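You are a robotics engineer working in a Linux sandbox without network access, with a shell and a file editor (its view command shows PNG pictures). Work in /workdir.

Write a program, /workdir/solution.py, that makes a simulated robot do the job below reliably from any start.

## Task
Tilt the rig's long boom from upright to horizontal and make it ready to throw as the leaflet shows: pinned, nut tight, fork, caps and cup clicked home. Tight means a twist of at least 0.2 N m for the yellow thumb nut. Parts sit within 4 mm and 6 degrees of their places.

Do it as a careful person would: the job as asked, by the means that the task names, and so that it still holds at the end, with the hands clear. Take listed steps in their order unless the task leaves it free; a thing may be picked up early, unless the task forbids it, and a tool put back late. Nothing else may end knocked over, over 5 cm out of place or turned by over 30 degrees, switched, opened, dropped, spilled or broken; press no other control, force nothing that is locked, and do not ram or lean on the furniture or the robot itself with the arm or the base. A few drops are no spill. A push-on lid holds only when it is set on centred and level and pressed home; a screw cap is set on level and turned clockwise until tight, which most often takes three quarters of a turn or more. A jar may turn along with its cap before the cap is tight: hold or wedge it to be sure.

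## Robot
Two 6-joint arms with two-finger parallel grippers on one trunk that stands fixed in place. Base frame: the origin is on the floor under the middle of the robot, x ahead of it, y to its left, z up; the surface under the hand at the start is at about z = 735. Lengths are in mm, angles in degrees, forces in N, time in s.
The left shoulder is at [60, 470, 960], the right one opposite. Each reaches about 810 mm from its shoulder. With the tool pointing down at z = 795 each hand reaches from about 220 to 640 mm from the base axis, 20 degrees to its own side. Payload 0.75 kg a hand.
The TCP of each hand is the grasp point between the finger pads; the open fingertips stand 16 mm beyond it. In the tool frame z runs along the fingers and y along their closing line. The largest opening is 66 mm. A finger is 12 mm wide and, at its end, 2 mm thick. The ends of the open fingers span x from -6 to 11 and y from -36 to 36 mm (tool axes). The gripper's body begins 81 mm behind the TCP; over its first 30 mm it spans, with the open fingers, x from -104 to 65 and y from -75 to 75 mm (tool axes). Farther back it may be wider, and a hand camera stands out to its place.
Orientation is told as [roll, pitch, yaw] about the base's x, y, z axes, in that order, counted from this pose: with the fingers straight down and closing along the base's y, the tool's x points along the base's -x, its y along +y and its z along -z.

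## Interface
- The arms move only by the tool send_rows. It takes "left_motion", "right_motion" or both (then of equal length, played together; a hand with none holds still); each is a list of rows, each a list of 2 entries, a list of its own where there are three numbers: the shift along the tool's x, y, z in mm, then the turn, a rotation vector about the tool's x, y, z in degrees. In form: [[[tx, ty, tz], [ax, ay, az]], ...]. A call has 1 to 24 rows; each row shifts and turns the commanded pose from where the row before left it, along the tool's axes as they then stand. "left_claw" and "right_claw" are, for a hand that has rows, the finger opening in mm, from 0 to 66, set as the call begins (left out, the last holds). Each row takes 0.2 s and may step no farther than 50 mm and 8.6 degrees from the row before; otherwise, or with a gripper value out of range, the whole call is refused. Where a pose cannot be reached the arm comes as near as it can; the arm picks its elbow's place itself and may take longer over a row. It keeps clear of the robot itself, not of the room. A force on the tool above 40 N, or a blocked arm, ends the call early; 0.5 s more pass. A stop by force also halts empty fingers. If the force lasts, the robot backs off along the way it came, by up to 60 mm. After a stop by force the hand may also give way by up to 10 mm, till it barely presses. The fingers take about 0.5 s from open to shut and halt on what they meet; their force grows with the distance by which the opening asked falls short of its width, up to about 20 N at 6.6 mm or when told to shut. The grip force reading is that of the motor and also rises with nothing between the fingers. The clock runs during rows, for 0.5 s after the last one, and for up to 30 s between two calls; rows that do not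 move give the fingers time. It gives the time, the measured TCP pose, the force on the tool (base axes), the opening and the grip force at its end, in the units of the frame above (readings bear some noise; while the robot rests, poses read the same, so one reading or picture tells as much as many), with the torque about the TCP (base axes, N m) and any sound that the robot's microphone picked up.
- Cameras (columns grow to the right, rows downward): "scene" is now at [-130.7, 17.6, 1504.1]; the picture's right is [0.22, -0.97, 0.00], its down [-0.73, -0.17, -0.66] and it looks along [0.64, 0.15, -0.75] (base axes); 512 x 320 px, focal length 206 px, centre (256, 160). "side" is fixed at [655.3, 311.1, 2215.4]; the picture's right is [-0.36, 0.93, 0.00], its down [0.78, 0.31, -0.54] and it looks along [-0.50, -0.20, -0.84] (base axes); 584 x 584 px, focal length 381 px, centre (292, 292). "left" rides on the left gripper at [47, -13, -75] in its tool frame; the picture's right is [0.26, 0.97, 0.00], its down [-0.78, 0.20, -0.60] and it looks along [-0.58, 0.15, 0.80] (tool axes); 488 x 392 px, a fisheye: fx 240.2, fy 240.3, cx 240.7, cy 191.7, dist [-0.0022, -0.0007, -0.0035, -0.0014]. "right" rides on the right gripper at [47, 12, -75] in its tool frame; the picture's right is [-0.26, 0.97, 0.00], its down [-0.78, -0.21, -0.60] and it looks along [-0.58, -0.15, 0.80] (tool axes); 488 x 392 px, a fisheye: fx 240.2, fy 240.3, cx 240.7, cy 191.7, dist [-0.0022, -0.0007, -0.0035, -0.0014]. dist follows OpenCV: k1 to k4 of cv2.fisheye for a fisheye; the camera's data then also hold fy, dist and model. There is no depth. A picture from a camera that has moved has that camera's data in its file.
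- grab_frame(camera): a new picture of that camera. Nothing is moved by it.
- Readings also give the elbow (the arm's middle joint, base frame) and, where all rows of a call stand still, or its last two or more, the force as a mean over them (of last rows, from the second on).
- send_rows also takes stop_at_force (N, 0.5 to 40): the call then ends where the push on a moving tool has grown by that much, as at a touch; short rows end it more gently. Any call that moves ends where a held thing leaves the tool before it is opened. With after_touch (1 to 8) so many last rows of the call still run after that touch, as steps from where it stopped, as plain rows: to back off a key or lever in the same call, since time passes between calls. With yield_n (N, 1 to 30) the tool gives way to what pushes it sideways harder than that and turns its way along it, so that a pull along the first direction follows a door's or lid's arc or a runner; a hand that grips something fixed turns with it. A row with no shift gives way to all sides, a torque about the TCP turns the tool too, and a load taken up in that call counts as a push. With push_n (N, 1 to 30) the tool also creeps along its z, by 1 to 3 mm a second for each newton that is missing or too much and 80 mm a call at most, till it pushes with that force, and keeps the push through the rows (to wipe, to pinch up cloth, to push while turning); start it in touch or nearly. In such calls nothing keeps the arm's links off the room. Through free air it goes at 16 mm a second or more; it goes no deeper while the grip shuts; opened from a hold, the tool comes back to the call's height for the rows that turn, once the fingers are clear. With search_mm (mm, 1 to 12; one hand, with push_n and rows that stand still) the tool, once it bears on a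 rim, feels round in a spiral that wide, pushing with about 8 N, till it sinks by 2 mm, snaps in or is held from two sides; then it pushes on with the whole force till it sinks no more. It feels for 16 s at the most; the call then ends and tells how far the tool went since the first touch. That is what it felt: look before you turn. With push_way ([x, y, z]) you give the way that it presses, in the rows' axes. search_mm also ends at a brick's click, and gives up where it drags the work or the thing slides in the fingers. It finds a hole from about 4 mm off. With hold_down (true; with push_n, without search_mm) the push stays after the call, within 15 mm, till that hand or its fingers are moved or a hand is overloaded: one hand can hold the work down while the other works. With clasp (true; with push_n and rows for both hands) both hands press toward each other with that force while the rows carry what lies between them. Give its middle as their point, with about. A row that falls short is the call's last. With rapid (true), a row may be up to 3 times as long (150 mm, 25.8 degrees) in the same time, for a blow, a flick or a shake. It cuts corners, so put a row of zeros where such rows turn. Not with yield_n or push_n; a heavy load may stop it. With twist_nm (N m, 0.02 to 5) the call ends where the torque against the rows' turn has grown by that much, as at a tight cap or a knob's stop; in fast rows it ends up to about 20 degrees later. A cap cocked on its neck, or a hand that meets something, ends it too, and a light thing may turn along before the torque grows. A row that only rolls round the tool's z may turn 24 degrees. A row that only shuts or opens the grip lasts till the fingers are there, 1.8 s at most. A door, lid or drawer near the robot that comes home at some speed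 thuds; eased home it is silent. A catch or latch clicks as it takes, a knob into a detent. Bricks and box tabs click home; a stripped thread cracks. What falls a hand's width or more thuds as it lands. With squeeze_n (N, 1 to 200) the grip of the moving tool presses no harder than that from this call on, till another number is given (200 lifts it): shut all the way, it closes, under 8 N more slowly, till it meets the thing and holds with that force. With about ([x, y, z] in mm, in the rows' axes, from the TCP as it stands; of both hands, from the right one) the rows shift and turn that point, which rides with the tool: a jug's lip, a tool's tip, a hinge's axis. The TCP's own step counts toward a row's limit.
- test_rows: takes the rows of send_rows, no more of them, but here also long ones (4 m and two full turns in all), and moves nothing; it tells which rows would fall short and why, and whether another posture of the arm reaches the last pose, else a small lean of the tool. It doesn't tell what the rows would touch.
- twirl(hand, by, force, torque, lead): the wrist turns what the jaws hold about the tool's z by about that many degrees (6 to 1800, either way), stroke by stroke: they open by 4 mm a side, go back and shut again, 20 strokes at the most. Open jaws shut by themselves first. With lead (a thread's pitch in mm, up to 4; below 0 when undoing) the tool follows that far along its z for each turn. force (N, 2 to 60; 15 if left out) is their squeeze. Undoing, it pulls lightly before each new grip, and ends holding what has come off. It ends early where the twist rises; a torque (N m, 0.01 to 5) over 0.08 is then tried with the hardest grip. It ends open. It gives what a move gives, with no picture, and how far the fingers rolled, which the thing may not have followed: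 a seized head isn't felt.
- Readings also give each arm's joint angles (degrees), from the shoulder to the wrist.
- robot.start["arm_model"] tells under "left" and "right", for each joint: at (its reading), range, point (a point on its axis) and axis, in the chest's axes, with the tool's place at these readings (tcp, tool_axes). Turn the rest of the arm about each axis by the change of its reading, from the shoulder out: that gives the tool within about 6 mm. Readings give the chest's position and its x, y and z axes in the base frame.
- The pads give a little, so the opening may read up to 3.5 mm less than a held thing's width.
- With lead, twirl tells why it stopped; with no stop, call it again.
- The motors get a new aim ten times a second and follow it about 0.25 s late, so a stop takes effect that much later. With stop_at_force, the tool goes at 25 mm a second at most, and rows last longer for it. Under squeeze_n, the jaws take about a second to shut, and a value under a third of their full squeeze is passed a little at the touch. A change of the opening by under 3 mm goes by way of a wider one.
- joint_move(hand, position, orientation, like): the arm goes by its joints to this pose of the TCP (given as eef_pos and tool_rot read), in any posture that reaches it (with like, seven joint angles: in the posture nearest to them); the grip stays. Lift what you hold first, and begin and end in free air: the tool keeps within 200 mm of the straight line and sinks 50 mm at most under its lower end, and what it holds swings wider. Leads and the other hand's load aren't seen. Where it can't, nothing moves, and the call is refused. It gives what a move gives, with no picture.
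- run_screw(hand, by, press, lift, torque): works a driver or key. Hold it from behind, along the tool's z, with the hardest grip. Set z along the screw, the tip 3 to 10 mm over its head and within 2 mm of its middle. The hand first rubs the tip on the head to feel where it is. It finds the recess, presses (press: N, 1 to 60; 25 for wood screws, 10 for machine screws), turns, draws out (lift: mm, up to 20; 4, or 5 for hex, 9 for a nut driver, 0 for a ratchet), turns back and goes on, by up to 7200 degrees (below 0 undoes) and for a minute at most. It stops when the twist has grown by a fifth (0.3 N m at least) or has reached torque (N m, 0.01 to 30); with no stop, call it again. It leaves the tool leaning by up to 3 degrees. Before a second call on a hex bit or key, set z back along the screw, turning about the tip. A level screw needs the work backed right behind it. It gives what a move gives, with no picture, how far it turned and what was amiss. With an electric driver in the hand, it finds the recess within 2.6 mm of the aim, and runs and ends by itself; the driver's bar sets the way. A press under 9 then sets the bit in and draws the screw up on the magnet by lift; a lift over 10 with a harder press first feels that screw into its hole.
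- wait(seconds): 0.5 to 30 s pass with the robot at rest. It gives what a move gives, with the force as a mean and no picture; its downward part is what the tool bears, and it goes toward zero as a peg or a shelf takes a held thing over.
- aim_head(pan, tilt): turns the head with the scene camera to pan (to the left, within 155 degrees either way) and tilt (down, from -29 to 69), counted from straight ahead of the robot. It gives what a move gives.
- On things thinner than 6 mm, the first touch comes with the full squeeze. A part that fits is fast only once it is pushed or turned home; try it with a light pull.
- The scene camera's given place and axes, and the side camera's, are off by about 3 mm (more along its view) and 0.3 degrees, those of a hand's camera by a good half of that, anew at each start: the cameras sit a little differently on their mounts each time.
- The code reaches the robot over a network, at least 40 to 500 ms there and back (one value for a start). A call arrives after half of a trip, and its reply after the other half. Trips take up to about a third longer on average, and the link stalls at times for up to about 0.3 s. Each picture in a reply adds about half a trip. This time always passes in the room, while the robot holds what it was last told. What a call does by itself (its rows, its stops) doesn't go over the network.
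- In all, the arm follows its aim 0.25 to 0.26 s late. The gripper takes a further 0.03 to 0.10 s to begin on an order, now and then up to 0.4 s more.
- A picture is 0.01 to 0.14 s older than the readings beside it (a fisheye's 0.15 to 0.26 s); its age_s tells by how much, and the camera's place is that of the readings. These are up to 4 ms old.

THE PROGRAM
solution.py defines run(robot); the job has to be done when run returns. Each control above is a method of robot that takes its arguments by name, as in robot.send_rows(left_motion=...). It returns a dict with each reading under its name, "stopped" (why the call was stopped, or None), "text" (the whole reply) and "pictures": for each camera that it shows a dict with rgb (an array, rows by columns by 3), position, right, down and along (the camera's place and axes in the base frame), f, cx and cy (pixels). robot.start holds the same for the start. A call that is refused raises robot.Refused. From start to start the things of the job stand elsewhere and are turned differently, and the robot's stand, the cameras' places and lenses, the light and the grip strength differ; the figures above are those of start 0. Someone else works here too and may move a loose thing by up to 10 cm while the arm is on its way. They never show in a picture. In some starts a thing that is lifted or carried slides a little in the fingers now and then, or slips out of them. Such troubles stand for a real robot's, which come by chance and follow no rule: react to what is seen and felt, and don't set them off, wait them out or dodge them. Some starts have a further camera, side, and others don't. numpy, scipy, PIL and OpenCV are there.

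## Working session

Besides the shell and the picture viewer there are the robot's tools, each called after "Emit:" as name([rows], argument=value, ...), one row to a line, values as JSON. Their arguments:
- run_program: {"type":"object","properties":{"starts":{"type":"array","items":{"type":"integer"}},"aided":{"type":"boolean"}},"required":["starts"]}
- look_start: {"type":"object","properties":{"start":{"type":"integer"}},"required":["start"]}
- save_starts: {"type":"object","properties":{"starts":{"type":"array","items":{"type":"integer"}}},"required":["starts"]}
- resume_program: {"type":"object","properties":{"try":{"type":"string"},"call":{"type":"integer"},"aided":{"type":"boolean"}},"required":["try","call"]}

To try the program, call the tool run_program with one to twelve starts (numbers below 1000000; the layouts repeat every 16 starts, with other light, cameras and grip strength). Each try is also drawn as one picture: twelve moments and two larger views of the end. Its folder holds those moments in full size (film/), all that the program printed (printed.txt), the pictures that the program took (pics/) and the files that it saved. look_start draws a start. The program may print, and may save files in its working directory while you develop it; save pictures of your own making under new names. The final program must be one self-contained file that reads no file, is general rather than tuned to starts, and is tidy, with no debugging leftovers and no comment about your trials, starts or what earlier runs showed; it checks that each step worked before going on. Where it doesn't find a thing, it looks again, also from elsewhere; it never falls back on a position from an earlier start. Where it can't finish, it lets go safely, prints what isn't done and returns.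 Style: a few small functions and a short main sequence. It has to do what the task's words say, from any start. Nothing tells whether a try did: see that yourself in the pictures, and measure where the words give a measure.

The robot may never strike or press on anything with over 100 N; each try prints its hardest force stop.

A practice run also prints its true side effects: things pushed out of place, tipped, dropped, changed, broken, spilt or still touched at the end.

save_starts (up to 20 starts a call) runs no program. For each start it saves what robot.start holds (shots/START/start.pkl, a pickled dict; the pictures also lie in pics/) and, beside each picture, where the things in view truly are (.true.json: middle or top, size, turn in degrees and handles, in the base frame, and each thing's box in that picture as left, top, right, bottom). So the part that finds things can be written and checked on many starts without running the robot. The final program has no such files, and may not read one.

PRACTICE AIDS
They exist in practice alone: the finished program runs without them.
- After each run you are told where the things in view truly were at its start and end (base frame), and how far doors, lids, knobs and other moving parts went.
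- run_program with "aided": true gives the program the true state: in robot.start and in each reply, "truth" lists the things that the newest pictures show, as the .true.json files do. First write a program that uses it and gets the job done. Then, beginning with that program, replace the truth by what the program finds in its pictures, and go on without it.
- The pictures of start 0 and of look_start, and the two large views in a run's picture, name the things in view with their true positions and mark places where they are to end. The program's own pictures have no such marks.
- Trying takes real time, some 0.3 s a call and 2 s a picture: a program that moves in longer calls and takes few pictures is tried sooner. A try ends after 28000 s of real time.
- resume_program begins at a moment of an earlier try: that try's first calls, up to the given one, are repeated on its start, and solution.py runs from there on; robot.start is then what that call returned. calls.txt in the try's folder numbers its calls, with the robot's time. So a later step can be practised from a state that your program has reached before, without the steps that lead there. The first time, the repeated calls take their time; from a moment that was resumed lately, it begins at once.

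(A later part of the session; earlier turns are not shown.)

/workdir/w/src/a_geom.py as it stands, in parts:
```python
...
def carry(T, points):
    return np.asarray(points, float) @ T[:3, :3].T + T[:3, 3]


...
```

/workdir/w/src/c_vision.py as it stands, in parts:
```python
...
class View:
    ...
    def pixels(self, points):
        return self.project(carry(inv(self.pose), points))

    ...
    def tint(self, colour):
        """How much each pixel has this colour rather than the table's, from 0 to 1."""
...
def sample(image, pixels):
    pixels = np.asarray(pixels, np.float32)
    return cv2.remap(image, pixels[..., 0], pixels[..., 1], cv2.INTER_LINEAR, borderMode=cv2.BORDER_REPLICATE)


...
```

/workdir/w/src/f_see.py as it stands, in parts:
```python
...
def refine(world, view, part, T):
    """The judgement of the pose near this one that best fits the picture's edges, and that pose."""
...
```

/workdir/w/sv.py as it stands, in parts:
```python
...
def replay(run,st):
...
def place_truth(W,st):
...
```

```bash
cd /workdir; cat w/src/f_see.py
```

```text
from e_world import *


# ---------------------------------------------------------------- finding things in pictures

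def table_grid(step):
    x, y = np.mgrid[170:800:step, -750:750:step]
    return np.dstack([x, y, np.full(x.shape, TABLE)])


def find_fixtures(world, view):
    """Find the table's top, the rig, the leaflet and the wooden holder in a picture from the head."""
    grid = table_grid(5)
    wood = sample(view.odd(), view.pixels(grid)) < 0.5
    _, patches, sizes, _ = cv2.connectedComponentsWithStats(cv2.erode(wood.astype(np.uint8), np.ones((3, 3), np.uint8)))
    if len(sizes) < 2 or sizes[1:, 4].max() < 4000:
        return False
    world.zone = ConvexHull(grid[patches == 1 + sizes[1:, 4].argmax()][:, :2]).equations
    spots = table_grid(10).reshape(-1, 3)
    spots = spots[world.in_zone(spots, 40) & (np.abs(spots[:, 1]) < 450) & (spots[:, 0] < 700)]
    share, rig = sweep(view, [(world.rig.shape, SAME), (world.boom.shape, shift(z=100) @ turn(X * -world.tilt))], spots, range(-90, 91, 6))
    if share < 0.6:
        return False
    world.rig.pose, heading = rig, untwist(rig)[5]
    world.set_boom(world.tilt)
    spots = table_grid(7).reshape(-1, 3)
    spots, local = spots[world.in_zone(spots)], carry(inv(rig), spots[world.in_zone(spots)])
    plain = copy.copy(view)
    plain.smooth = np.dstack([view.odd() * 150 + 50] * 3)
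    for thing, picture, where, least in ((world.leaflet, plain, (local[:, 0] > 40) & (np.abs(local[:, 1]) < 400), 0.5),
                                         (world.holder, view, (local[:, 0] < 100) & (np.abs(local[:, 1] + 400) < 170), 0.45)):
        share, T = sweep(picture, [(thing.shape, SAME)], spots[where], heading + np.arange(-40, 41, 4))
        thing.pose = T if share > least else None
    return True


def cover(view, image, body, places):
    """The mean of the image over a body's points, for each place: a point and a turn about the upright."""
    points = body @ np.swapaxes(spin(2, places[:, 3]), 1, 2) + places[:, None, :3]
    return sample(image, view.pixels(points)).mean(axis=1)


def guesses(world, view, part, seed):
    """Poses in which the part covers the seed, and as much of its colour as it can."""
    rng, found, pixel = np.random.default_rng(0), [], view.pixels(seed)
    image = cv2.GaussianBlur(np.where(view.free, view.tint(part.shape.colour), np.float32(0.5)), (0, 0), 0.8)
    grounds = {world.ground(seed + d) for d in (0, 20 * X, -20 * X, -50 * X, 20 * Y, -20 * Y)}
    for rest, ground in itertools.product(part.rests, grounds):
        body, spins = carry(rest, part.shape.inner), part.round and abs(rest[2, 2]) > 0.9
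        yaws = np.zeros(1) if spins else np.arange(0, 360, min(20, 500 / part.shape.size))
        places = view.on_level(pixel, ground + body[:, 2:]) - body @ np.swapaxes(spin(2, yaws), 1, 2)
        places = np.c_[places.reshape(-1, 3), np.repeat(yaws, len(body))]
        for k in peaks(cover(view, image, body, places), places / [40, 40, 1, 60], 1 if spins else 3):
            place = places[k]
            for spread in (4, 2, 1):
                tried = place + rng.normal(size=(60, 4)) * spread * [1, 1, 0, 0 if spins else 50 / part.shape.size]
                scores = cover(view, image, body, tried)
                place = tried[np.argsort(-scores)[:5]].mean(axis=0)
            T = pose(place[:3]) @ turn(Z * place[3]) @ rest
            if world.ground(carry(T, part.shape.middle)) == ground:
                found.append((scores.max(), T))
    best = max([score for score, _ in found], default=0)
    return [T for score, T in found if score > max(0.75 * best, 0.42)]


def sharpness(view, point):
    """Pixels to the millimetre."""
    return view.focal[0] / np.linalg.norm(point - view.pose[:3, 3])


def judge(view, shape, T, blockers):
    """How well the picture bears out a shape at this pose in colour and edges, how much of it shows, and the edges it explains."""
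    local, scale, tint = inv(view.pose) @ T, sharpness(view, carry(T, shape.middle)), view.tint(shape.colour)
    trace, inner = Trace(view, shape, local, blockers, 2), carry(local, shape.inner)
    rim, inner = trace.weight * (trace.kind == 1), inner[view.open_to(inner, blockers)]
    if rim.sum() < 1 or len(inner) < 5:
        return 0.0, 0.0, 0.0
    spill = rim @ sample(tint, [trace.pixels + trace.normal * np.clip(4 * scale, 2, 7)])[0] / rim.sum()
    colour = sample(tint, [view.project(inner)]).mean() - 0.8 * spill
    colour, share = np.clip(colour / 0.8, 0, 1), trace.share(local)
    return colour * share / 0.75, trace.shown, colour * (share - 0.3) * trace.weight.sum()


def refine(world, view, part, T):
    """The judgement of the pose near this one that best fits the picture's edges, and that pose."""
    middle, back = carry(T, part.shape.middle), inv(view.pose)
    blockers = world.blockers(view.pose, middle, part.shape.size, [part])
    reach = round(np.clip(4 * sharpness(view, middle), 2, 8))
    x = fit([(view, part.shape, lambda x: back @ on_table(T, x), lambda x: blockers)], (4, 4, 8), reaches=(reach, 2))[0]
    return (*judge(view, part.shape, on_table(T, x), blockers), on_table(T, x))


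def best_merit(view, point):
    return np.interp(sharpness(view, point), (0, 0.3, 1.2), (0, 0.1, 1))


def sighting(world, view, part, starts):
    """The merit of the best fit from these poses, which is 0 if the picture bears out none, and its pose."""
    fits = [refine(world, view, part, T) for T in starts]
    fits = [(explained * (1 if T[2, 2] > 0.9 else 0.87), quality, shown, T) for quality, shown, explained, T in fits if quality > 0.4 and shown > 0.35
            and world.gap(part.shape, moved(T, 2 * Z), [other for other in world.loose() if other is part or other.merit < CLEAR], 0) > -4]
    _, quality, shown, T = max(fits, key=lambda one: one[0], default=(0, 0, 0, SAME))
    return min(quality, 1) ** 2 * shown * best_merit(view, T[:3, 3]), T


def seeds(world, view, part):
    """Places on the table where a patch of a part's colour and breadth stands out, the clearest first."""
    grid, blur = table_grid(2) + 7 * Z, 0.17 * min(np.sort(part.shape.high - part.shape.low)[1], 40)
    top = sample(np.pad(view.tint(part.shape.colour) * view.free, 1), view.pixels(grid) + 1)
    patch = cv2.GaussianBlur(top, (0, 0), blur / 1.4) - 0.8 * cv2.GaussianBlur(top, (0, 0), blur * 2.5)
    tops = (patch > 0.15) & (patch == cv2.dilate(patch, np.ones((7, 7), np.uint8)))
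    found, back = grid[tops][np.argsort(-patch[tops])], inv(view.pose)
    found = found[world.in_zone(found, -10) & (np.linalg.norm(found - world.rig.pose[:3, 3], axis=1) < world.range)]
    return found[view.open_to(carry(back, found + 3 * unit(view.pose[:3, 3] - found)),
                              [(thing.shape, back @ thing.pose, 1) for thing in world.sure([part])])]


def track(world, view, part, afresh):
    """Whether a part shows where it was. Its pose is bettered, or forgotten if it is plainly gone."""
    middle = part.middle()
    shown = Trace(view, part.shape, inv(view.pose) @ part.pose, world.blockers(view.pose, middle, part.shape.size, [part]), 0).shown
    if shown < 0.35 or (best_merit(view, middle) * shown < 0.6 * part.merit and not afresh):
        return False
    merit, T = sighting(world, view, part, [part.pose])
    if afresh or merit == 0 or part.merit < 0.5 * best_merit(view, middle) * shown:
        merit, T = sighting(world, view, part, [part.pose] + guesses(world, view, part, middle))
    if merit > 0.7 * part.merit or (merit > CLEAR and (afresh or np.linalg.norm(T[:3, 3] - part.pose[:3, 3]) > 6)):
        part.pose, part.merit = T, merit
    elif merit == 0 and shown > 0.65 and sharpness(view, middle) > 0.6:
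        part.pose, part.merit = None, 0.0
    return merit > 0


def notice(world, view, parts, afresh=False):
    """Bring the places of these loose parts up to date, and look for those that are missing. Returns those that show."""
    shown = [part for part in parts if part.pose is not None and track(world, view, part, afresh)]
    for part in sorted(parts, key=lambda part: (part.shape.colour in (BLACK, WHITE, GREY), -part.shape.size, part.merit)):
        if part in shown or part.merit >= CLEAR:
            continue
        tried = []
        for seed in seeds(world, view, part):
            if len(tried) < 4 and all(np.linalg.norm(seed - other) > 0.6 * part.shape.size for other in tried):
                tried.append(seed)
                merit, T = sighting(world, view, part, guesses(world, view, part, seed))
                if merit > part.merit and not world.taken(part, T):
                    part.pose, part.merit = T, merit
                    shown.append(part)
                if part.merit > 0.5 * best_merit(view, seed):
                    break
    return shown


def locate(world, arm):
    """Correct the arm's errors, and the boom's tilt, by what its camera shows of the rig."""
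    view, guess = arm.view, arm.view.pose
    places = {world.rig: lambda x: world.rig.pose, world.boom: lambda x: world.boom_at(world.tilt + x[6])}

    def terms(camera):
        def term(thing):
            near = world.sure([thing, world.leaflet, world.stand])
            return view, thing.shape, lambda x: inv(camera(x)) @ places[thing](x), lambda x: [
                (other.shape, inv(camera(x)) @ other.pose, 1.0) for other in near]
        return [term(thing) for thing in places]

    def search(spread):
        far = np.linalg.norm(world.rig.middle() - guess[:3, 3])
        limit = 2 * np.sqrt(np.trace(spread[3:, 3:]) + np.trace(spread[:3, :3]) / (far * RAD) ** 2)
        local = [inv(guess) @ thing.pose for thing in places]
        traces = [Trace(view, thing.shape, T, reach=0) for thing, T in zip(places, local)]
        if sum(trace.weight.sum() for trace in traces) < 40:
            return []
        turns = swings(view, traces, local, min(limit, 8), 4 if limit > 4 else 1) if limit > 2 else []
        return [(np.r_[0, 0, 0, swing, 0], (8, 5, 3, 2)) for swing in turns] + [(np.zeros(7), (6, 3, 2))]

    amount, (change,) = arm.learn(lambda error: arm.tool(error=error) @ arm.lens(error), terms, search, [world.play])
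    world.set_boom(world.tilt + change)
    arm.sightings += amount > 150
    arm.aimed()
    return amount


def look(world, arm, parts=()):
    """Take a picture with the hand's camera and learn from it. Returns those of the loose parts that show."""
    view = arm.photo()
    locate(world, arm)
    return notice(world, view, parts)


def outlook(world, arm, a, points):
    """How sharply the camera would show each point from this posture."""
    view = copy.copy(arm.view)
    view.pose = arm.tool(a) @ arm.lens()
    back, rays = inv(view.pose), view.pose[:3, 3] - points
    far = np.linalg.norm(rays, axis=1)
    seen = view.open_to(carry(back, points + 6 * unit(rays)), [(thing.shape, back @ thing.pose, 0) for thing in world.known() if thing.fixed])
    return seen * view.focal[0] / far * np.clip(rays[:, 2] / far / 0.6, 0.2, 1)


def vantage(world, arm, points, weights, distance):
    """A posture, well clear of everything, from which the camera shows the most of these points, and its worth."""
    rng, n = world.rng, 500
    targets = points[rng.choice(len(points), n, p=weights / weights.sum())]
    heading = np.arctan2(*(targets - arm.shoulder)[:, 1::-1].T) / RAD + rng.normal(size=n) * 35
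    R = spin(2, heading) @ spin(1, -rng.uniform(-15, 45, n)) @ DOWN @ spin(2, rng.normal(size=n) * 35)
    sight = unit(np.c_[rng.uniform(-0.45, 0.45, n), rng.uniform(-0.65, -0.1, n), np.ones(n)]) * distance * rng.uniform(0.8, 1.6, (n, 1))
    T = np.tile(np.eye(4), (n, 1, 1))
    T[:, :3, :3], T[:, :3, 3] = R, targets - np.einsum("nij,nj->ni", R, carry(arm.lens(), sight))
    postures = arm.angles(T)
    postures = postures[(strain(postures) < 2) & (T[:, 2, 3] > world.ceiling() + 50)][:130]
    marks = carry(world.rig.pose, world.rig.shape.points[::25])
    worths = []
    for a in postures:
        sharp = np.minimum(outlook(world, arm, a, np.vstack([points, marks])) * distance / arm.view.focal[0], 1)
        worth = sharp[:len(points)] ** 2 @ weights / weights.sum() * (0.6 + 0.4 * min(2 * sharp[len(points):].mean(), 1))
        worths.append(worth * np.exp(-0.1 * strain(a) - np.linalg.norm(a - arm.a) / 700))
    for k in np.argsort(worths)[::-1]:
        if world.room(arm, postures[k], 66, enough=40) >= 35:
            return postures[k], worths[k]
    return None, 0.0


def go(world, arm, goal, claw=None):
    """Take the arm through free air to a posture, after the other arm has made way."""
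    for other in world.arms:
        if other is not arm:
            park(world, other)
    travel(world, arm, goal, claw)


def travel(world, arm, goal, claw=None):
    path = route(world, arm, goal, max(arm.opening, claw or 0))
    arm.follow(path, 25 if arm.held else 36, claw=claw, rest=2)


def park(world, arm):
    if np.abs(arm.a - arm.home).max() > 6:
        travel(world, arm, arm.home)


def survey(world, parts, near=None):
    """Look round the table, first near this place, till these parts have shown clearly."""
    points = table_grid(30).reshape(-1, 3) + 12 * Z
    points = points[world.in_zone(points, 5) & (np.linalg.norm(points - world.rig.pose[:3, 3], axis=1) < world.range)]
    points = points[[world.gap(SPECK, pose(point), world.loose(), 0) >= 0 for point in points]]
    unseen = np.exp(-np.linalg.norm(points - (world.rig.middle() if near is None else near), axis=1) / (400 if near is None else 100))
    for _ in range(12):
        missing = [part for part in parts if part.merit < CLEAR]
        if not missing:
            return
        hints = np.array([part.middle() for part in missing if part.pose is not None]).reshape(-1, 3)
        weights = np.r_[unseen / unseen.sum() * (len(missing) - len(hints) + 0.1), np.ones(len(hints))]
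        choices = [(*vantage(world, arm, np.vstack([points, hints]), weights, 230), arm) for arm in world.arms if not arm.held]
        goal, worth, arm = max(choices, key=lambda one: one[1] * (1 if np.abs(one[2].a - one[2].home).max() < 6 else 1.3))
        if worth > 0:
            go(world, arm, goal, 66)
            look(world, arm, world.loose())
            unseen *= 1 - 0.9 * np.minimum(outlook(world, arm, arm.a, points) / 0.8, 1) ** 2


def begin(robot):
    """Clear the head's view, find the rig and the parts, and let each arm learn its errors."""
    world = World([Arm(robot, side) for side in ("left", "right")])
    for arm in world.arms:
        arm.learn_mount()
        T = arm.tool()
        arm.follow([arm.angles(pose((240, T[1, 3] - 60 * arm.sign, max(T[2, 3], 1010)), T[:3, :3])), arm.home])
    for pan, tilt in ((0, 52), (12, 46), (-12, 58)):
        robot.aim_head(pan=pan, tilt=tilt)
        view = View(robot.grab_frame(camera="scene")["pictures"]["scene"])
        if find_fixtures(world, view):
            break
    else:
        raise Trouble("the rig is not to be seen")
    notice(world, view, world.parts)
    marks = carry(world.rig.pose, world.rig.shape.points[::12])
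    for arm in world.arms:
        for _ in range(5):
            goal, worth = vantage(world, arm, marks, np.ones(len(marks)), 230)
            if worth > 0:
                go(world, arm, goal, 66)
                look(world, arm, world.loose())
            if arm.sightings >= 2:
                break
    survey(world, world.parts)
    return world
```

```bash
cd /workdir; cat w/hook.py w/sv.py w/ov.py w/t.py; cat w/mod1.py | head -60; ls runs shots start0 start0/*
```

```text
"debug hooks: wrap functions of the src modules"
import sys,time,pickle,copy,os,re,traceback
sys.path[:0]=['/workdir/w','/workdir/w/src']
import numpy as np, cv2
from dev import Log
MODS=[]
def wrap(name,after=None,before=None):
    mods=[m for n,m in sys.modules.items() if re.match(r'[a-z]_[a-z]+$',n) and hasattr(m,name) and '/w/src' in getattr(m,'__file__','')]
    f=getattr(mods[0],name)
    def g(*a,**k):
        t=time.time(); c=before(*a,**k) if before else None
        r=f(*a,**k)
        if after: after(r,time.time()-t,c,*a,**k)
        return r
    for m in mods: setattr(m,name,g)
OUT=[None]
def say(*a):
    if OUT[0] is None: OUT[0]=open('trace.txt','a')
    print(*a,file=OUT[0],flush=True)
N=[0]
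def overlay(world,arm,tag='',view=None):
    import f_see as S
    from mod1 import draw
    from PIL import Image
    v=view or arm.view; B=S.inv(v.pose); N[0]+=1; f=v.fingers
    items=[(t.shape,B@t.pose,[(o.shape,B@o.pose,-.3) for o in world.known([t,world.stand])]) for t in world.known([world.stand])]
    im=(255*(np.clip(v.rgb,0,255)/255)**.8).astype(np.uint8); im=cv2.resize(im,None,fx=2,fy=2,interpolation=cv2.INTER_CUBIC)
    def dots(sh,T,bl,col):
        for u in S.Trace(v,sh,T,bl,0).pixels: cv2.circle(im,tuple(np.round(((u+.5)*2-.5)*8).astype(int)),5,col,-1,cv2.LINE_AA,3)
    for sh,T,bl in items: dots(sh,T,bl,(0,255,0))
    if arm and arm.held:
        v.fingers=f[:1]; dots(arm.held.shape,S.inv(arm.lens())@arm.in_hand,[],(0,255,255)); v.fingers=f
    Image.fromarray(im[::-1,::-1] if v.dist is not None else im).save(f'o{N[0]:03d}.jpg',quality=88); return N[0]
import sys; sys.path[:0]=['/workdir/w','/workdir/w/src']
from g_plan import *
from mod1 import tile, draw
import pickle,glob,time,json
np.set_printoptions(precision=1, suppress=True, linewidth=170)
def log(run,s): return pickle.load(open(f'/workdir/runs/{run:03d}_start{s}/log.pkl','rb'))
def scene(run,s): return View([r for n,k,r in log(run,s) if 'scene' in r.get('pictures',{})][-1]['pictures']['scene'])
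PIV=[(509,75),(509,75),(559,125),(459,225),(459,125),(559,175),(509,75),(509,125),(459,125),(509,175),(559,175),(509,225),(509,75),(459,75),(509,175),(509,175)]
def truth(s):
    out={}
    for f in sorted(glob.glob(f'/workdir/shots/{s%16}/pics/*.true.json')):
        for t in json.load(open(f))['things']:
            if 'centre' in t: out[t['name'],tuple(t['centre'])]=t
    return list(out.values())
NAMES={'trigger pin':'pin','boom extension':'extension','throwing ball':'ball','counterweight disc':'disc','fork post':'fork','locking cap':'cap','ball cup':'cup','yellow thumb nut':'nut'}
def true_parts(s,W):
    "truth in the world's frame"
    F=W.rig.pose@shift(-PIV[s%16][0],-PIV[s%16][1],-TABLE)
    return [(NAMES[t['name']],carry(F,t['centre']),t['yaw']) for t in truth(s) if t['name'] in NAMES]
import f_see as S
class Replay:
    "a robot that hands out the logged pictures"
    def __init__(s,L): s.start=L[0][2]; s.L=L
    def grab_frame(s,camera): return s.pic
def replay(run,st):
    "world with fixtures and the located hand views of a run"
    f=f'/tmp/rep{run}_{st}.pkl'; L=log(run,st); R=Replay(L); arms={x:Arm(R,x) for x in ('left','right')}; W=World(list(arms.values()))
    pics=[(c,p,r) for n,k,r in L if n=='grab_frame' for c,p in r['pictures'].items()]
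    try: (W.rig.pose,W.leaflet.pose,W.holder.pose,W.zone),P=pickle.load(open(f,'rb')); W.set_boom(55)
    except Exception:
        find_fixtures(W,View(pics[0][1])); P=[]
        for a in arms.values(): a.learn_mount()
        for c,p,r in pics[1:]:
            if c=='scene': continue
            a=arms[c]; R.pic=r; a.opening=r['state'][c+'_opening']; a.photo(); locate(W,a); P.append((a.view.pose,inv(a.lens()),round(a.opening)))
        pickle.dump(((W.rig.pose,W.leaflet.pose,W.holder.pose,W.zone),P),open(f,'wb'))
    V=[]
    for (c,p,r),(T,B,o) in zip([x for x in pics[1:] if x[0]!='scene'],P):
        v=View(p); v.pose=T; v.fingers=[(finger_shape(o),B,1.0)]; V.append(v)
    return W,V
def place_truth(W,st):
    "set the parts at their true poses"
    free=list(W.parts); F=untwist(W.rig.pose)[5]
    for n,c,yaw in true_parts(st,W):
        p=[q for q in free if q.name==n][0]; free.remove(p); rest=p.rests[0]; y=yaw+F
        if n=='fork': 
            y+=90
            if c[2]<760: rest=p.rests[1]
        if n=='extension': y+=90
        if n=='pin': y+=90
        p.pose=turn(Z*y)@rest; p.pose=moved(p.pose,np.r_[(c-p.middle())[:2],W.ground(c)]); p.merit=.5
def sim_world(s):
    "a world from the truth, for planning"
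    R=Replay([(0,0,pickle.load(open(f'/workdir/shots/{s}/start.pkl','rb')))]); W=World([Arm(R,x) for x in ('left','right')])
    W.rig.pose=shift(*PIV[s],TABLE); W.set_boom(55); W.holder.pose=W.rig.pose@shift(-105,-378,0)
    LF={0:(657,68,-4),1:(660,-166,8),2:(725,134,-13),3:(586,190,4),4:(612,-74,13),5:(700,-20,14),6:(630,12,10),7:(689,-1,5),10:(695,140,-12),11:(610,187,-10)}
    x,y,a=LF.get(s,(PIV[s][0]+130,PIV[s][1]-60,0)); W.leaflet.pose=shift(x,y,TABLE)@turn(Z*a)
    W.zone=ConvexHull([(PIV[s][0]-265,PIV[s][1]+300),(900,PIV[s][1]+300),(900,-750),(PIV[s][0]-265,-750)]).equations
    place_truth(W,s)
    if s==10: p=W.parts[0]; c=p.middle(); p.pose=turn(Z*-97)@p.rests[1]; p.pose=moved(p.pose,np.r_[(c-p.middle())[:2],TABLE])
    for a in W.arms: a.a=a.home
    return W
import sys,glob
from PIL import Image, ImageDraw
run=glob.glob(f'/workdir/runs/{int(sys.argv[1]):03d}_start{sys.argv[2]}')[0]; cols=int(sys.argv[3]); sc=float(sys.argv[4])
ims=[]
for n in sys.argv[5:]:
    crop=None
    if ':' in n: n,c=n.split(':'); crop=tuple(map(int,c.split(',')))
    for k in (range(int(n.split('-')[0]),int(n.split('-')[1])+1) if '-' in n else [int(n)]):
        try: im=Image.open(f'{run}/o{k:03d}.jpg')
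        except Exception: continue
        if crop: im=im.crop(crop)
        im=im.resize((int(im.width*sc),int(im.height*sc)),Image.LANCZOS); ImageDraw.Draw(im).text((2,2),str(k),fill=(255,0,0),font_size=16); ims.append(im)
w=max(i.width for i in ims);h=max(i.height for i in ims)
M=Image.new('RGB',(w*cols,h*((len(ims)+cols-1)//cols)))
for k,i in enumerate(ims): M.paste(i,((k%cols)*w,(k//cols)*h))
M.save('/tmp/m.png')
import json,glob
for s in range(16):
    T={}
    for f in glob.glob(f'shots/{s}/pics/*.true.json'):
        for t in json.load(open(f))['things']: T[t['name'],tuple(t['centre'])]=t
    p=[t for t in T.values() if t['name']=='rig boom'][0]['pivot']
    sh={'trigger pin':'P','boom extension':'E','throwing ball':'B','counterweight disc':'D','fork post':'F','locking cap':'c','ball cup':'U','yellow thumb nut':'N'}
    print(s,int(p[0]),int(p[1]),' '.join('%s(%d,%d%s)'%(sh[t['name']],t['centre'][0],t['centre'][1],',%d'%t['yaw'] if sh[t['name']] in 'PEF' else '') for t in sorted(T.values(),key=lambda t:t['name']) if t['name'] in sh))
import sys; sys.path.insert(0,'/workdir/w/src')
from c_vision import *
RP=dict(px=40,py0=-183,py1=73,pb=.5,hx=34,hy=50,hr=2.4,scx=30,sc0=65,sc1=-175,scr=3.6,scz=9.3,sy=-100,sa=16,sb=12,sz=22,sbv=1,ha=8,hb=5,
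 u0=13,u1=21,uw=7,ut=117,ub=.8,uh=20,uhr=2.6,b0=21,b1=29,by0=48,bz0=15,by1=6,bz1=72,bw=6,
 bx=7,bh=7,be0=75,be1=-190,bb=.8,bhr=2.6,bhy=0,s0=-150,s1=-180,sr=3,sh=26,ry=65,rr=4,rh=62,fr=12,fh=10)
def rig(p):
    s=Shape().box((-p['px'],p['px']),(p['py0'],p['py1']),(0,8),p['pb'],corner=2)
    s.holes([(x*p['hx'],p['hy']-10*k,8) for x in (-1,1) for k in range(22)],Z,p['hr'])
    for x in (-1,1):
        for y in (p['sc0'],p['sc1']): s.rod((x*p['scx'],y,8),(x*p['scx'],y,p['scz']),p['scr'],(None,.5))
    s.box((-p['sa'],p['sa']),(p['sy']-p['sb'],p['sy']+p['sb']),(7,p['sz']),p['sbv'])
    for g in (-1,1):
        s.line((g*p['ha'],p['sy']-p['hb']+1,p['sz']),(g*p['ha'],p['sy']+p['hb']-1,p['sz']),Z,-g*X,mark=1)
        s.line((-p['ha']+1,p['sy']+g*p['hb'],p['sz']),(p['ha']-1,p['sy']+g*p['hb'],p['sz']),Z,-g*Y,mark=1)
    for g in (-1,1):
        s.box((g*p['u0'],g*p['u1']),(-p['uw'],p['uw']),(7,p['ut']),p['ub'],corner=5)
        s.holes([(g*p['u1'],0,p['uh']+10*k) for k in range(10)],g*X,p['uhr'])
        for h in (-1,1):
            a,b=np.array([0,h*p['by0'],p['bz0']]),np.array([0,h*p['by1'],p['bz1']])
            T=moved(between(Z,b-a),a)
            s.box((g*p['b0'],g*p['b1']),(-p['bw'],p['bw']),(-5,np.linalg.norm(b-a)+5),.8,T,corner=5)
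        s.box((g*13,g*21),(-55,55),(8,21),drawn=False)
    s.rod((-13,0,100),(13,0,100),10,drawn=False)
    return s
def boom(p):
    s=Shape().box((-p['bx'],p['bx']),(p['be1'],p['be0']),(-p['bh'],p['bh']),p['bb'],corner=3)
    for g in (-1,1): s.holes([(g*p['bx'],p['bhy']+10*k,0) for k in range(-18,8)],g*X,p['bhr'])
    for y in (p['s0'],p['s1']): s.rod((0,y,p['bh']),(0,y,p['sh']),p['sr'],(None,.5))
    s.rod((0,p['ry'],p['bh']),(0,p['ry'],p['fh']),p['fr'],(0,0))
    s.rod((0,p['ry'],p['fh']),(0,p['ry'],p['rh']),p['rr'],(None,.3))
    return s
def finger(g):
    s=Shape()
    s.hull([(x,g*y,z) for x,y,z in [(10,0,15),(0,0,15),(10,2,15),(0,2,15),(19,5,-38),(19,24,-38),(-25,7,-56),(-25,24,-56),(19,7,-56),(19,24,-56)]])
    s.hull([(x,g*y,z) for x,z in [(18,-37),(25,-43),(28,-50),(27,-58),(22,-64),(22,-81),(-22,-81),(-22,-56)] for y in (6.5,24.5)])
    return s
FING=[finger(1),finger(-1)]
def draw(view,items,scale=3,crop=None,gamma=.8):
    im=(255*(np.clip(view.rgb,0,255)/255)**gamma).astype(np.uint8); im=cv2.resize(im,None,fx=scale,fy=scale,interpolation=cv2.INTER_CUBIC)
    P=[]
    for sh,T,bl in items:
        t=Trace(view,sh,T,bl,0)
        for u,k in zip(t.pixels,t.kind): cv2.circle(im,tuple(np.round(((u+.5)*scale-.5)*8).astype(int)),8,[(0,255,255),(0,255,0),(255,255,0)][int(k)],-1,cv2.LINE_AA,3)
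        P.append(t.pixels)
    if crop is not None and sum(map(len,P)):
        P=np.vstack(P);lo=np.maximum((P.min(0)-crop)*scale,0).astype(int);hi=((P.max(0)+crop)*scale).astype(int); im=im[lo[1]:hi[1],lo[0]:hi[0]]
    return im[::-1,::-1] if view.dist is not None else im
def tile(ims,cols,out='/tmp/m.png'):
    from PIL import Image
    h=max(i.shape[0] for i in ims);w=max(i.shape[1] for i in ims);M=np.zeros((h*((len(ims)+cols-1)//cols),w*cols,3),np.uint8)
    for k,i in enumerate(ims): M[(k//cols)*h:(k//cols)*h+i.shape[0],(k%cols)*w:(k%cols)*w+i.shape[1]]=i
    Image.fromarray(M).save(out)
import pickle,glob,time
from dev import rpy
def toolpose(r,side): return pose(r[side+'_eef_pos'],rpy(*r[side+'_tool_rot']))
def mkview(pic,state,side):
    v=View(pic); v.side=side; v.state=state; v.tool=toolpose(state,side); v.read=v.pose.copy(); B=inv(v.pose)@v.tool
    o=state[side+'_opening']; v.fingers=[(FING[0],B@shift(y=o/2),2.5),(FING[1],B@shift(y=-o/2),2.5)]
    return v
def views(run):
runs:
002_start0
003_start0
004_start0
005_start4
006_start2
006_start5
007_start0
007_start1
007_start2
007_start3
007_start4
007_start5
007_start6
007_start7
008_start10
008_start11

shots:
0
1
10
11
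12
13
14
15
2
3
4
5
6
7
8
9

start0:
pics

start0/pics:
000_left.json
000_left.png
000_right.json
000_right.png
000_scene.json
000_scene.png
000_side.json
000_side.png
```

View /workdir/start0/pics/000_scene.png

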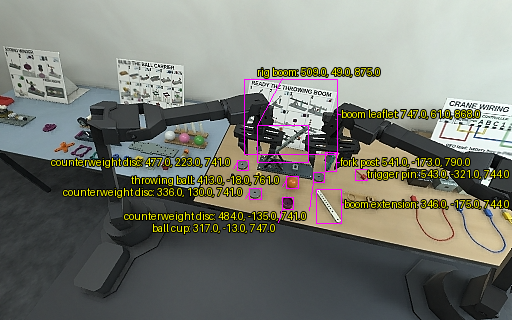

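```bash
cd /workdir; ls runs/003_start0 runs/003_start0/pics | head -80; ls runs/008_start10; cat runs/008_start10/trace.txt | cut -c1-220; cat runs/008_start10/printed.txt | tail -30; cat w/dev.py; python w/t.py
```

```text
runs/003_start0:
calls.txt
film
film.png
log.pkl
pics
printed.txt
solution.py

runs/003_start0/pics:
000_left.json
000_left.png
000_right.json
000_right.png
000_scene.json
000_scene.png
000_side.json
000_side.png
006_left.json
006_left.png
008_left.json
008_left.png
011_left.json
011_left.png
013_left.json
013_left.png
017_left.json
017_left.png
019_left.json
019_left.png
021_left.json
021_left.png
024_left.json
024_left.png
026_left.json
026_left.png
028_left.json
028_left.png
030_left.json
030_left.png
033_left.json
033_left.png
036_left.json
036_left.png
041_right.json
041_right.png
044_right.json
044_right.png
046_right.json
046_right.png
048_right.json
048_right.png
052_right.json
052_right.png
054_right.json
054_right.png
056_right.json
056_right.png
059_right.json
059_right.png
calls.txt
film
film.png
log.pkl
o001.jpg
o002.jpg
o003.jpg
o004.jpg
o005.jpg
o006.jpg
o007.jpg
o008.jpg
o009.jpg
o010.jpg
o011.jpg
o012.jpg
o013.jpg
o014.jpg
o015.jpg
o016.jpg
pics
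printed.txt
solution.py
trace.txt
 vantage 0.26 0.4s
 locate 483 3.3s [-6.8  0.8  3.3 -1.2  0.1  0.9] tilt 54.96
look left 1 14.5s [-29.  19.  96.  -8.  39.   9.] for 0.04:3 pin 0.03:2 ext 0.05:6 cap 0.05:1 cap* 0.31:1 cup* 0.07:0 dis 0.03:1 dis 0.02:2 dis 0.02:2 nut* 0.21:1 bal* 0.03:7
 vantage 0.33 0.6s
 locate 602 0.3s [ 0.1  0.7 -0.2 -0.3 -0.2 -0.2] tilt 55.06
look left 2 9.1s [-41.  24.  91.  20.  42. -41.] for 0.04:3 pin 0.03:2 ext 0.05:6 cap* 0.09:2 cap* 0.29:2 cup 0.07:0 dis 0.03:1 dis 0.02:2 dis 0.02:2 nut* 0.19:1 bal* 0.11:6
 vantage 0.21 0.1s
 locate 518 2.8s [-3.8 -2.7  1.2  1.7  0.2 -2.2] tilt 54.96
look right 3 11.1s [ 41.  48.  53.  37.  50. -28.] for 0.04:3 pin* 0.43:0 ext 0.05:6 cap* 0.42:1 cap 0.29:2 cup 0.07:0 dis 0.03:1 dis 0.02:2 nut* 0.19:1 bal 0.11:6
 vantage 0.25 0.2s
 locate 525 0.9s [ 0.5  0.8 -0.2 -0.2 -0.2  0.2] tilt 55.07
look right 4 10.4s [53. 53. 37. -0. 51. 69.] for 0.04:3 pin 0.43:0 ext 0.05:6 cap 0.42:1 cap* 0.28:3 cup* 0.18:0 dis 0.03:1 dis* 0.23:0 dis 0.02:2 nut* 0.19:1 bal 0.11:6
 vantage 0.31 0.8s
 vantage 0.30 0.8s
 locate 253 0.3s [ 0.   0.4  0.5 -0.1  0.1  0. ] tilt 55.15
look right 5 9.1s [52. 26. 75. -5. 70. 73.] for* 0.11:1 pin 0.43:0 ext* 0.11:4 cap* 0.42:1 cap* 0.28:3 cup* 0.30:0 dis 0.23:0 dis 0.02:2 nut 0.19:1 bal* 0.15:4
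 vantage 0.29 0.7s
 vantage 0.26 0.8s
 locate 226 0.4s [ 0.5  0.2  0.3 -0.   0.1 -0. ] tilt 55.23
look right 6 7.6s [47. 19. 96. 25. 57. -1.] for* 0.11:1 pin 0.43:0 ext* 0.15:4 cap* 0.42:1 cap* 0.28:3 cup* 0.30:0 dis 0.02:2 nut* 0.19:1 bal 0.15:4
 vantage 0.22 0.7s
 vantage 0.20 0.7s
 locate 202 0.4s [ 0.   0.1  0.1 -0.  -0.  -0. ] tilt 55.27
look right 7 11.2s [51. 12. 99.  3. 62. 11.] for* 0.13:1 pin 0.43:0 ext* 0.15:4 cap* 0.42:1 cap 0.28:3 cup* 0.23:0 dis 0.02:2 nut 0.19:1 bal* 0.20:5
 vantage 0.24 0.6s
 vantage 0.25 0.7s
 locate 265 0.6s [ 0.   0.1  0.1  0.  -0.   0. ] tilt 55.21
look right 8 11.8s [52. 39. 61.  5. 83.  7.] for* 0.13:1 pin 0.43:0 ext* 0.31:4 cap* 0.42:1 cap* 0.28:3 cup* 0.42:1 dis 0.02:2 nut* 0.19:1 bal 0.20:5
 vantage 0.33 0.8s
 vantage 0.16 0.6s
 locate 252 0.5s [-0.1 -0.1 -0.1  0.   0.2  0.1] tilt 55.08
look left 9 10.5s [-15.  15. 100.  -4.  61.  42.] for 0.13:1 pin 0.43:0 ext 0.31:4 cap 0.42:1 cap* 0.08:3 cup 0.42:1 dis* 0.17:1 nut* 0.15:1 bal 0.20:5
 vantage 0.31 0.8s
 vantage 0.14 0.4s
 locate 298 0.4s [-0.6 -0.1  0.5  0.1  0.1 -0.1] tilt 54.86
look left 10 12.4s [-25.  37.  62.   2.  91.  57.] for 0.13:1 pin* 0.43:0 ext 0.31:4 cap 0.42:1 cap* 0.23:2 dis* 0.17:1 nut* 0.16:1 bal 0.20:5
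 vantage 0.12 0.6s
 vantage 0.20 0.7s
 locate 122 0.3s [-0.2  0.3 -0.1 -0.   0.  -0. ] tilt 54.86
look right 11 9.8s [ 26.  22.  87.   1.  70. -57.] for* 0.26:1 pin 0.43:0 ext 0.31:4 cap 0.42:1 cap 0.23:2 cup* 0.14:2 dis 0.17:1 nut* 0.16:1 bal* 0.28:5
 vantage 0.24 0.6s
 vantage 0.30 0.6s
 locate 290 0.3s [ 0.  -0.2  0.1 -0.1  0.   0.1] tilt 55.06
look right 12 9.7s [ 41.  46.  45.   4.  80. -31.] for 0.26:1 pin 0.43:0 ext* 0.18:4 cap* 0.34:0 cap 0.23:2 cup* 0.25:0 dis* 0.02:1 dis* 0.17:1 nut* 0.16:1 bal* 0.51:3
 vantage 0.47 0.6s
 vantage 0.36 0.3s
 locate 285 0.2s [-0.  -0.1  0.3 -0.1  0.3  0.1] tilt 54.98
look left 13 6.5s [-39.  27.  88.  -1.  75. -19.] for 0.26:1 pin* 0.46:0 ext* 0.20:4 cap 0.34:0 cap* 0.18:2 cup 0.25:0 dis* 0.13:1 nut 0.16:1 bal 0.51:3
 vantage 0.31 0.5s
 vantage 0.24 0.4s
 locate 292 0.2s [-0.1  0.1 -0.1 -0.  -0.   0. ] tilt 54.97
look left 14 6.8s [-30.  24.  88.  -3.  65.  -7.] for 0.26:1 pin 0.46:0 ext* 0.20:4 cap 0.34:0 cap* 0.28:1 cup* 0.25:0 dis* 0.13:2 dis* 0.09:5 nut* 0.16:1 bal 0.51:3
 vantage 0.55 0.5s
 vantage 0.40 0.3s
 locate 400 0.3s [ 0.5  0.6  0.1 -0.1 -0.1 -0. ] tilt 55.04
look left 15 8.7s [-41.  21.  99.  15.  42. -65.] for 0.26:1 pin* 0.46:0 ext 0.20:4 cap* 0.34:0 cap* 0.26:3 cup 0.25:0 dis 0.13:2 nut 0.16:1 bal* 0.51:3
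 vantage 0.29 0.4s
 vantage 0.20 0.2s
 locate 268 0.2s [ 0.2  0.9 -0.2 -0.   0.   0. ] tilt 54.91
look left 16 9.5s [-22.  16. 109. -19.  38. -31.] for 0.26:1 pin* 0.46:0 ext 0.20:4 cap* 0.34:0 cap* 0.23:1 cup 0.25:0 nut* 0.19:1 bal 0.51:3
import numpy as np, cv2, os, sys, time, pickle
from scipy.spatial.transform import Rotation as Rot
np.set_printoptions(precision=1, suppress=True, linewidth=160)
R0 = np.diag([-1., 1., -1.])
def rpy(r, p, y): return Rot.from_euler('xyz', [r, p, y], degrees=True).as_matrix() @ R0
def torpy(R): return Rot.from_matrix(R @ R0.T).as_euler('xyz', degrees=True)
def rv(v): return Rot.from_rotvec(v, degrees=True).as_matrix()
def aim(az, tilt, spin=0):
    "tool leaning by tilt toward azimuth az, spun about its own z"
    return rpy(0, -tilt, az) @ rv([0, 0, spin])
class Log:
    def __init__(s, robot):
        s.robot = robot; s.start = robot.start; s.log = [('start', {}, robot.start)]; s.last = robot.start
        s.Refused = robot.Refused
    def __getattr__(s, n):
        f = getattr(s.robot, n)
        def g(**k):
            t=time.time(); r = f(**k); r['wall']=time.time()-t
            if 't' in r: s.last = r
            else: r['state'] = {a: b for a, b in s.last.items() if a != 'pictures'}
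            s.log.append((n, k, r)); return r
        return g
    def save(s): pickle.dump(s.log, open('log.pkl', 'wb'))
class Hand:
    def __init__(s, robot, side):
        s.robot, s.side = robot, side
        s.take(robot.start); s.cp, s.cR = s.p.copy(), s.R.copy()
    def take(s, r):
        s.r = r
        s.p = np.array(r[s.side + '_eef_pos']); s.R = rpy(*r[s.side + '_tool_rot'])
    def rows(s, p, R, step=40, ang=7.5):
        d = np.array(p, float) - s.cp
        rv = Rot.from_matrix(s.cR.T @ R).as_rotvec(degrees=True)
        n = int(max(1, np.ceil(np.linalg.norm(d) / step), np.ceil(np.linalg.norm(rv) / ang)))
        dR = Rot.from_rotvec(rv / n, degrees=True).as_matrix()
        out = []; C = s.cR
        for i in range(n):
            out.append([(C.T @ d / n).tolist(), (rv / n).tolist()]); C = C @ dR
        return out
    def go(s, p, R=None, claw=None, step=40, still=0, **kw):
        R = s.cR if R is None else R
        rows = s.rows(p, R, step) + [[[0,0,0],[0,0,0]]]*still
        for i in range(0, len(rows), 24):
            a = {s.side + '_motion': rows[i:i + 24]}
            if claw is not None: a[s.side + '_claw'] = claw
            r = s.robot.send_rows(**a, **kw)
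        s.cp, s.cR = np.array(p, float), R
        s.take(r)
        extra=[l for l in r['text'].split('\n') if not l.startswith(('t:','left_','right_','chest','head','left joints','right joints'))]
        print(s.side, 'go', s.cp, torpy(R), '->', s.p-s.cp, Rot.from_matrix(s.R@R.T).as_rotvec(degrees=True), 'F', r[s.side + '_wrist_force'], 'o', r[s.side+'_opening'], r['stopped'], 't', r['t'], 'w%.1f'%r.get('wall',0), extra)
        if np.linalg.norm(s.p - s.cp) > 20 or r['stopped']: s.cp, s.cR = s.p.copy(), s.R.copy()
        return r
    def view(s, target, R, dist, pix=(0, -25), **kw):
        "put the target at this distance and at these angles in the picture"
        sg = -1 if s.side == 'left' else 1
        c = np.array([47, 12.5 * sg, -75.]); al = np.array([-.58, -.15 * sg, .8]); dn = np.array([-.78, -.205 * sg, -.6]); rt = np.cross(dn, al)
        d = al + np.tan(np.radians(pix[0])) * rt + np.tan(np.radians(pix[1])) * dn; d /= np.linalg.norm(d)
        s.go(np.array(target) - R @ (c + d * dist), R, still=2, **kw)
        return s.robot.grab_frame(camera=s.side)
0 509 75 U(317,-13) E(346,-175,34) D(484,-135) D(477,223) D(336,130) F(541,-173,99) c(406,251) c(383,203) B(413,-18) P(543,-321,-45) N(434,134)
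1 509 75 U(422,164) E(326,-171,-80) D(413,73) D(329,50) D(494,285) F(478,-208,18) c(425,9) c(400,-99) B(316,-439) P(451,-122,5) N(313,277)
2 559 125 U(485,59) E(410,-382,-52) D(459,294) D(603,317) D(465,173) F(518,-79,-67) c(570,-252) B(353,-181) P(395,-105,163) N(356,102)
3 459 225 U(388,-324) E(290,-155,-101) D(369,51) D(298,334) D(433,366) F(363,-31,3) c(402,291) c(440,26) B(324,151) P(308,-15,-88) N(526,233)
4 459 125 U(339,96) E(298,-64,69) D(253,82) D(404,321) D(282,302) F(535,-122,-121) c(266,173) c(402,-25) B(463,-412) P(409,-181,-161) N(366,164)
5 559 175 U(436,17) E(357,-134,-85) D(435,328) D(379,199) D(449,418) F(458,-173,-172) c(486,190) c(490,27) B(514,-102) P(485,131,-164) N(533,272)
6 509 75 U(306,62) E(316,-178,-69) D(326,-23) D(420,152) D(358,311) F(412,6,45) c(323,-290) c(593,296) B(542,-76) P(458,-155,173) N(400,225)
7 509 125 U(556,-354) E(316,-229,-115) D(303,254) D(341,-36) D(367,361) F(542,-118,61) c(439,231) c(278,63) B(561,-186) P(448,-56,-130) N(417,172)
8 459 125 U(284,72) E(273,-196,-94) D(388,149) D(382,25) D(553,330) F(381,-54,143) c(380,310) c(526,-50) B(408,-225) P(458,-335,71) N(407,360)
9 509 175 U(369,124) E(321,-158,-88) D(364,-30) D(565,347) D(367,199) F(506,-360,101) c(458,158) c(429,-75) B(477,-294) P(473,-96,-19) N(281,319)
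10 559 175 U(431,-37) E(354,-8,95) D(466,225) D(466,376) D(492,135) F(349,-259,-59) c(607,-32) c(538,259) B(532,-91) P(375,228,12) N(537,335)
11 509 225 U(428,182) E(503,-49,114) D(402,90) D(316,325) D(366,461) F(408,-1,-57) c(332,217) c(533,379) B(339,-49) P(462,321,-77) N(440,251)
12 509 75 U(539,-206) E(368,-137,-117) D(335,61) D(318,241) D(403,190) F(528,-287,28) c(453,115) c(432,51) B(611,-384) P(444,-22,-5) N(480,256)
13 459 75 U(444,-403) E(256,-227,78) D(412,228) D(259,46) D(324,136) F(441,-317,100) c(388,159) c(524,-174) B(437,-81) P(344,-179,-92) N(497,165)
14 509 175 U(593,-158) E(418,-336,-25) D(610,-25) D(379,21) D(359,135) F(290,-73,57) c(339,195) B(512,36) P(522,-180,-30) N(402,321)
15 509 175 U(466,-125) E(340,-163,-97) D(439,337) D(431,-5) D(416,191) F(549,-323,-90) c(278,112) c(364,92) B(442,91) P(547,-65,-15) N(340,172)
```

```bash
cd /workdir; python - <<'E'
from PIL import Image
import glob
fs=sorted(glob.glob('runs/002_start0/pics/*.png')); print([f[-13:] for f in fs]); print(glob.glob('/tmp/*.png')[:60]); print(glob.glob('pics/*')[:40])
E
```

```text
['/000_left.png', '000_right.png', '000_scene.png', '/000_side.png', '002_scene.png', '/004_left.png', '/006_left.png', '/009_left.png', '/011_left.png', '/014_left.png', '/017_left.png']
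['/tmp/m2.png', '/tmp/m1.png', '/tmp/m.png']
[]
```

```bash
cd /workdir; python w/ov.py 8 10 2 0.7 1 3 8 13
```

```text
(no output)
```

View /tmp/m.png

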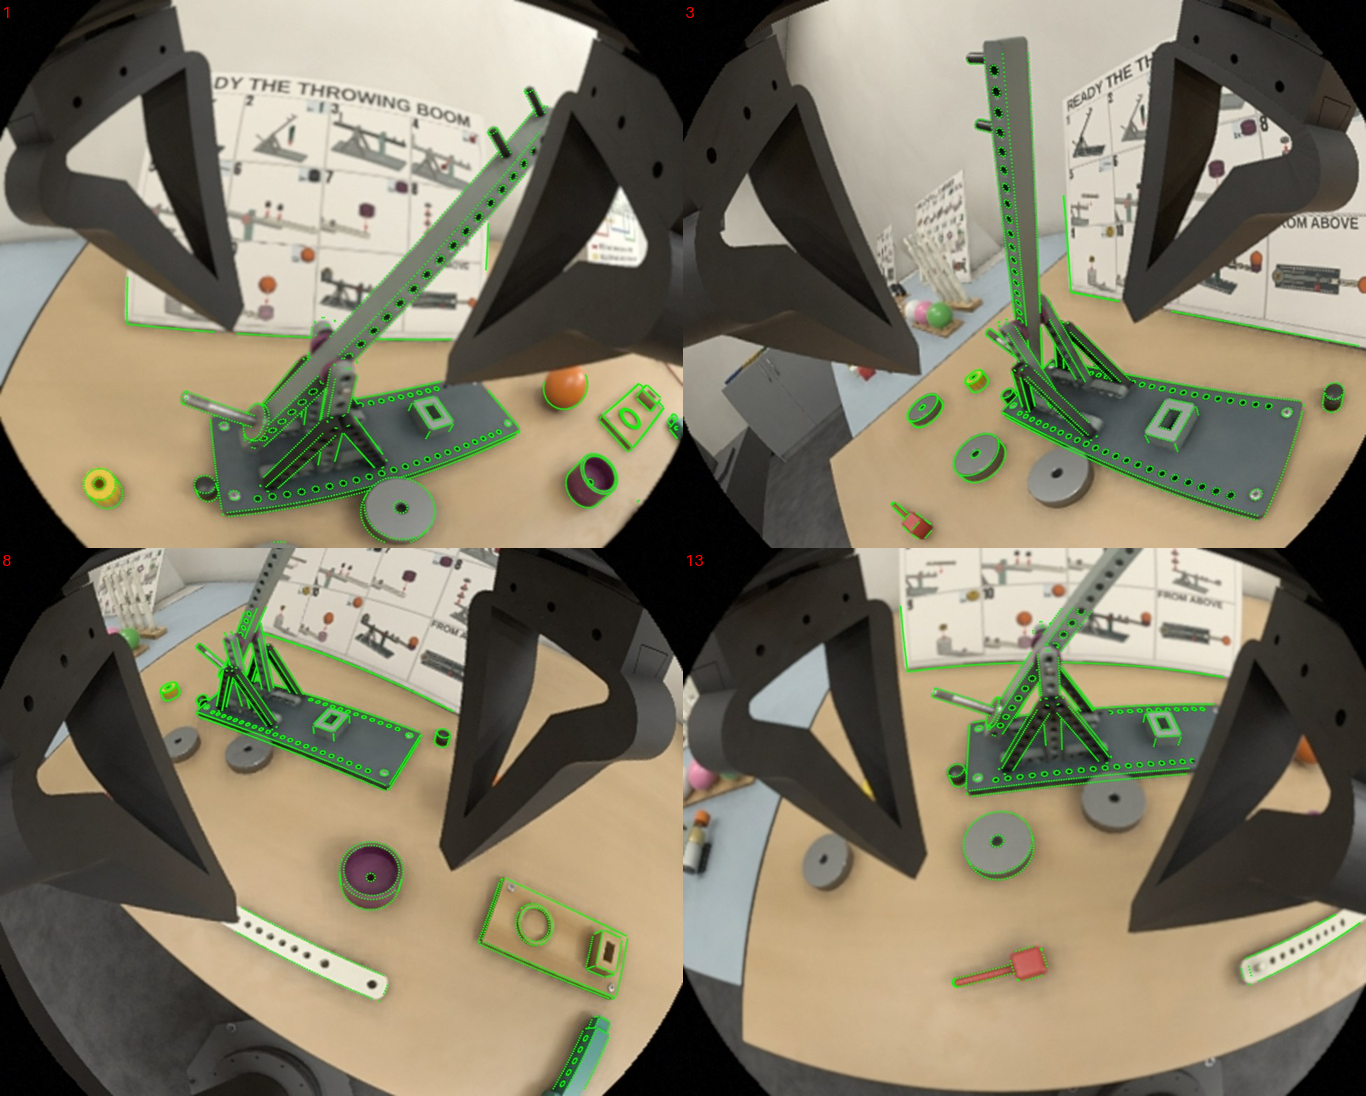

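```bash
cd /workdir/w; cat > /tmp/b.py <<'E'
from sv import *
for run,st in ((8,10),(8,11),(7,0),(7,1),(7,2),(7,3),(7,4),(7,5),(7,6),(7,7)):
    W,V=replay(run,st); place_truth(W,st)
    out=[]
    for i,v in enumerate(V):
        for p in W.parts:
            if p.name!='disc' or p.pose is None: continue
            q,sh,ex,T=refine(W,v,p,p.pose)
            if sh>.8:
                px=v.pixels(carry(T,[[12,0,12],[-12,0,12],[0,12,12],[0,-12,12]]))
                hue,light=v.hues
                out.append((q,*sample(hue,[px])[0].mean(0),sample(light,[px]).mean(),sample(v.tint(GREY),[px]).mean()))
    out=np.array(out)
    np.set_printoptions(precision=2)
    print(run,st,len(out),'min',out.min(0),'med',np.median(out,0),'max',out.max(0))
E
python - < /tmp/b.py
```

```text
8 10 47 min [ 0.12 -0.02 -0.09 -0.54  0.98] med [ 0.85  0.01 -0.04 -0.26  1.  ] max [ 1.1   0.06 -0.    0.13  1.  ]
8 11 54 min [ 0.58 -0.01 -0.07 -0.38  1.  ] med [ 0.82  0.01 -0.03 -0.15  1.  ] max [ 0.99  0.04 -0.01  0.1   1.  ]Traceback (most recent call last):
  File "<stdin>", line 15, in <module>
    return umr_minimum(a, axis, None, out, keepdims, initial, where)
ValueError: zero-size array to reduction operation minimum which has no identity
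```

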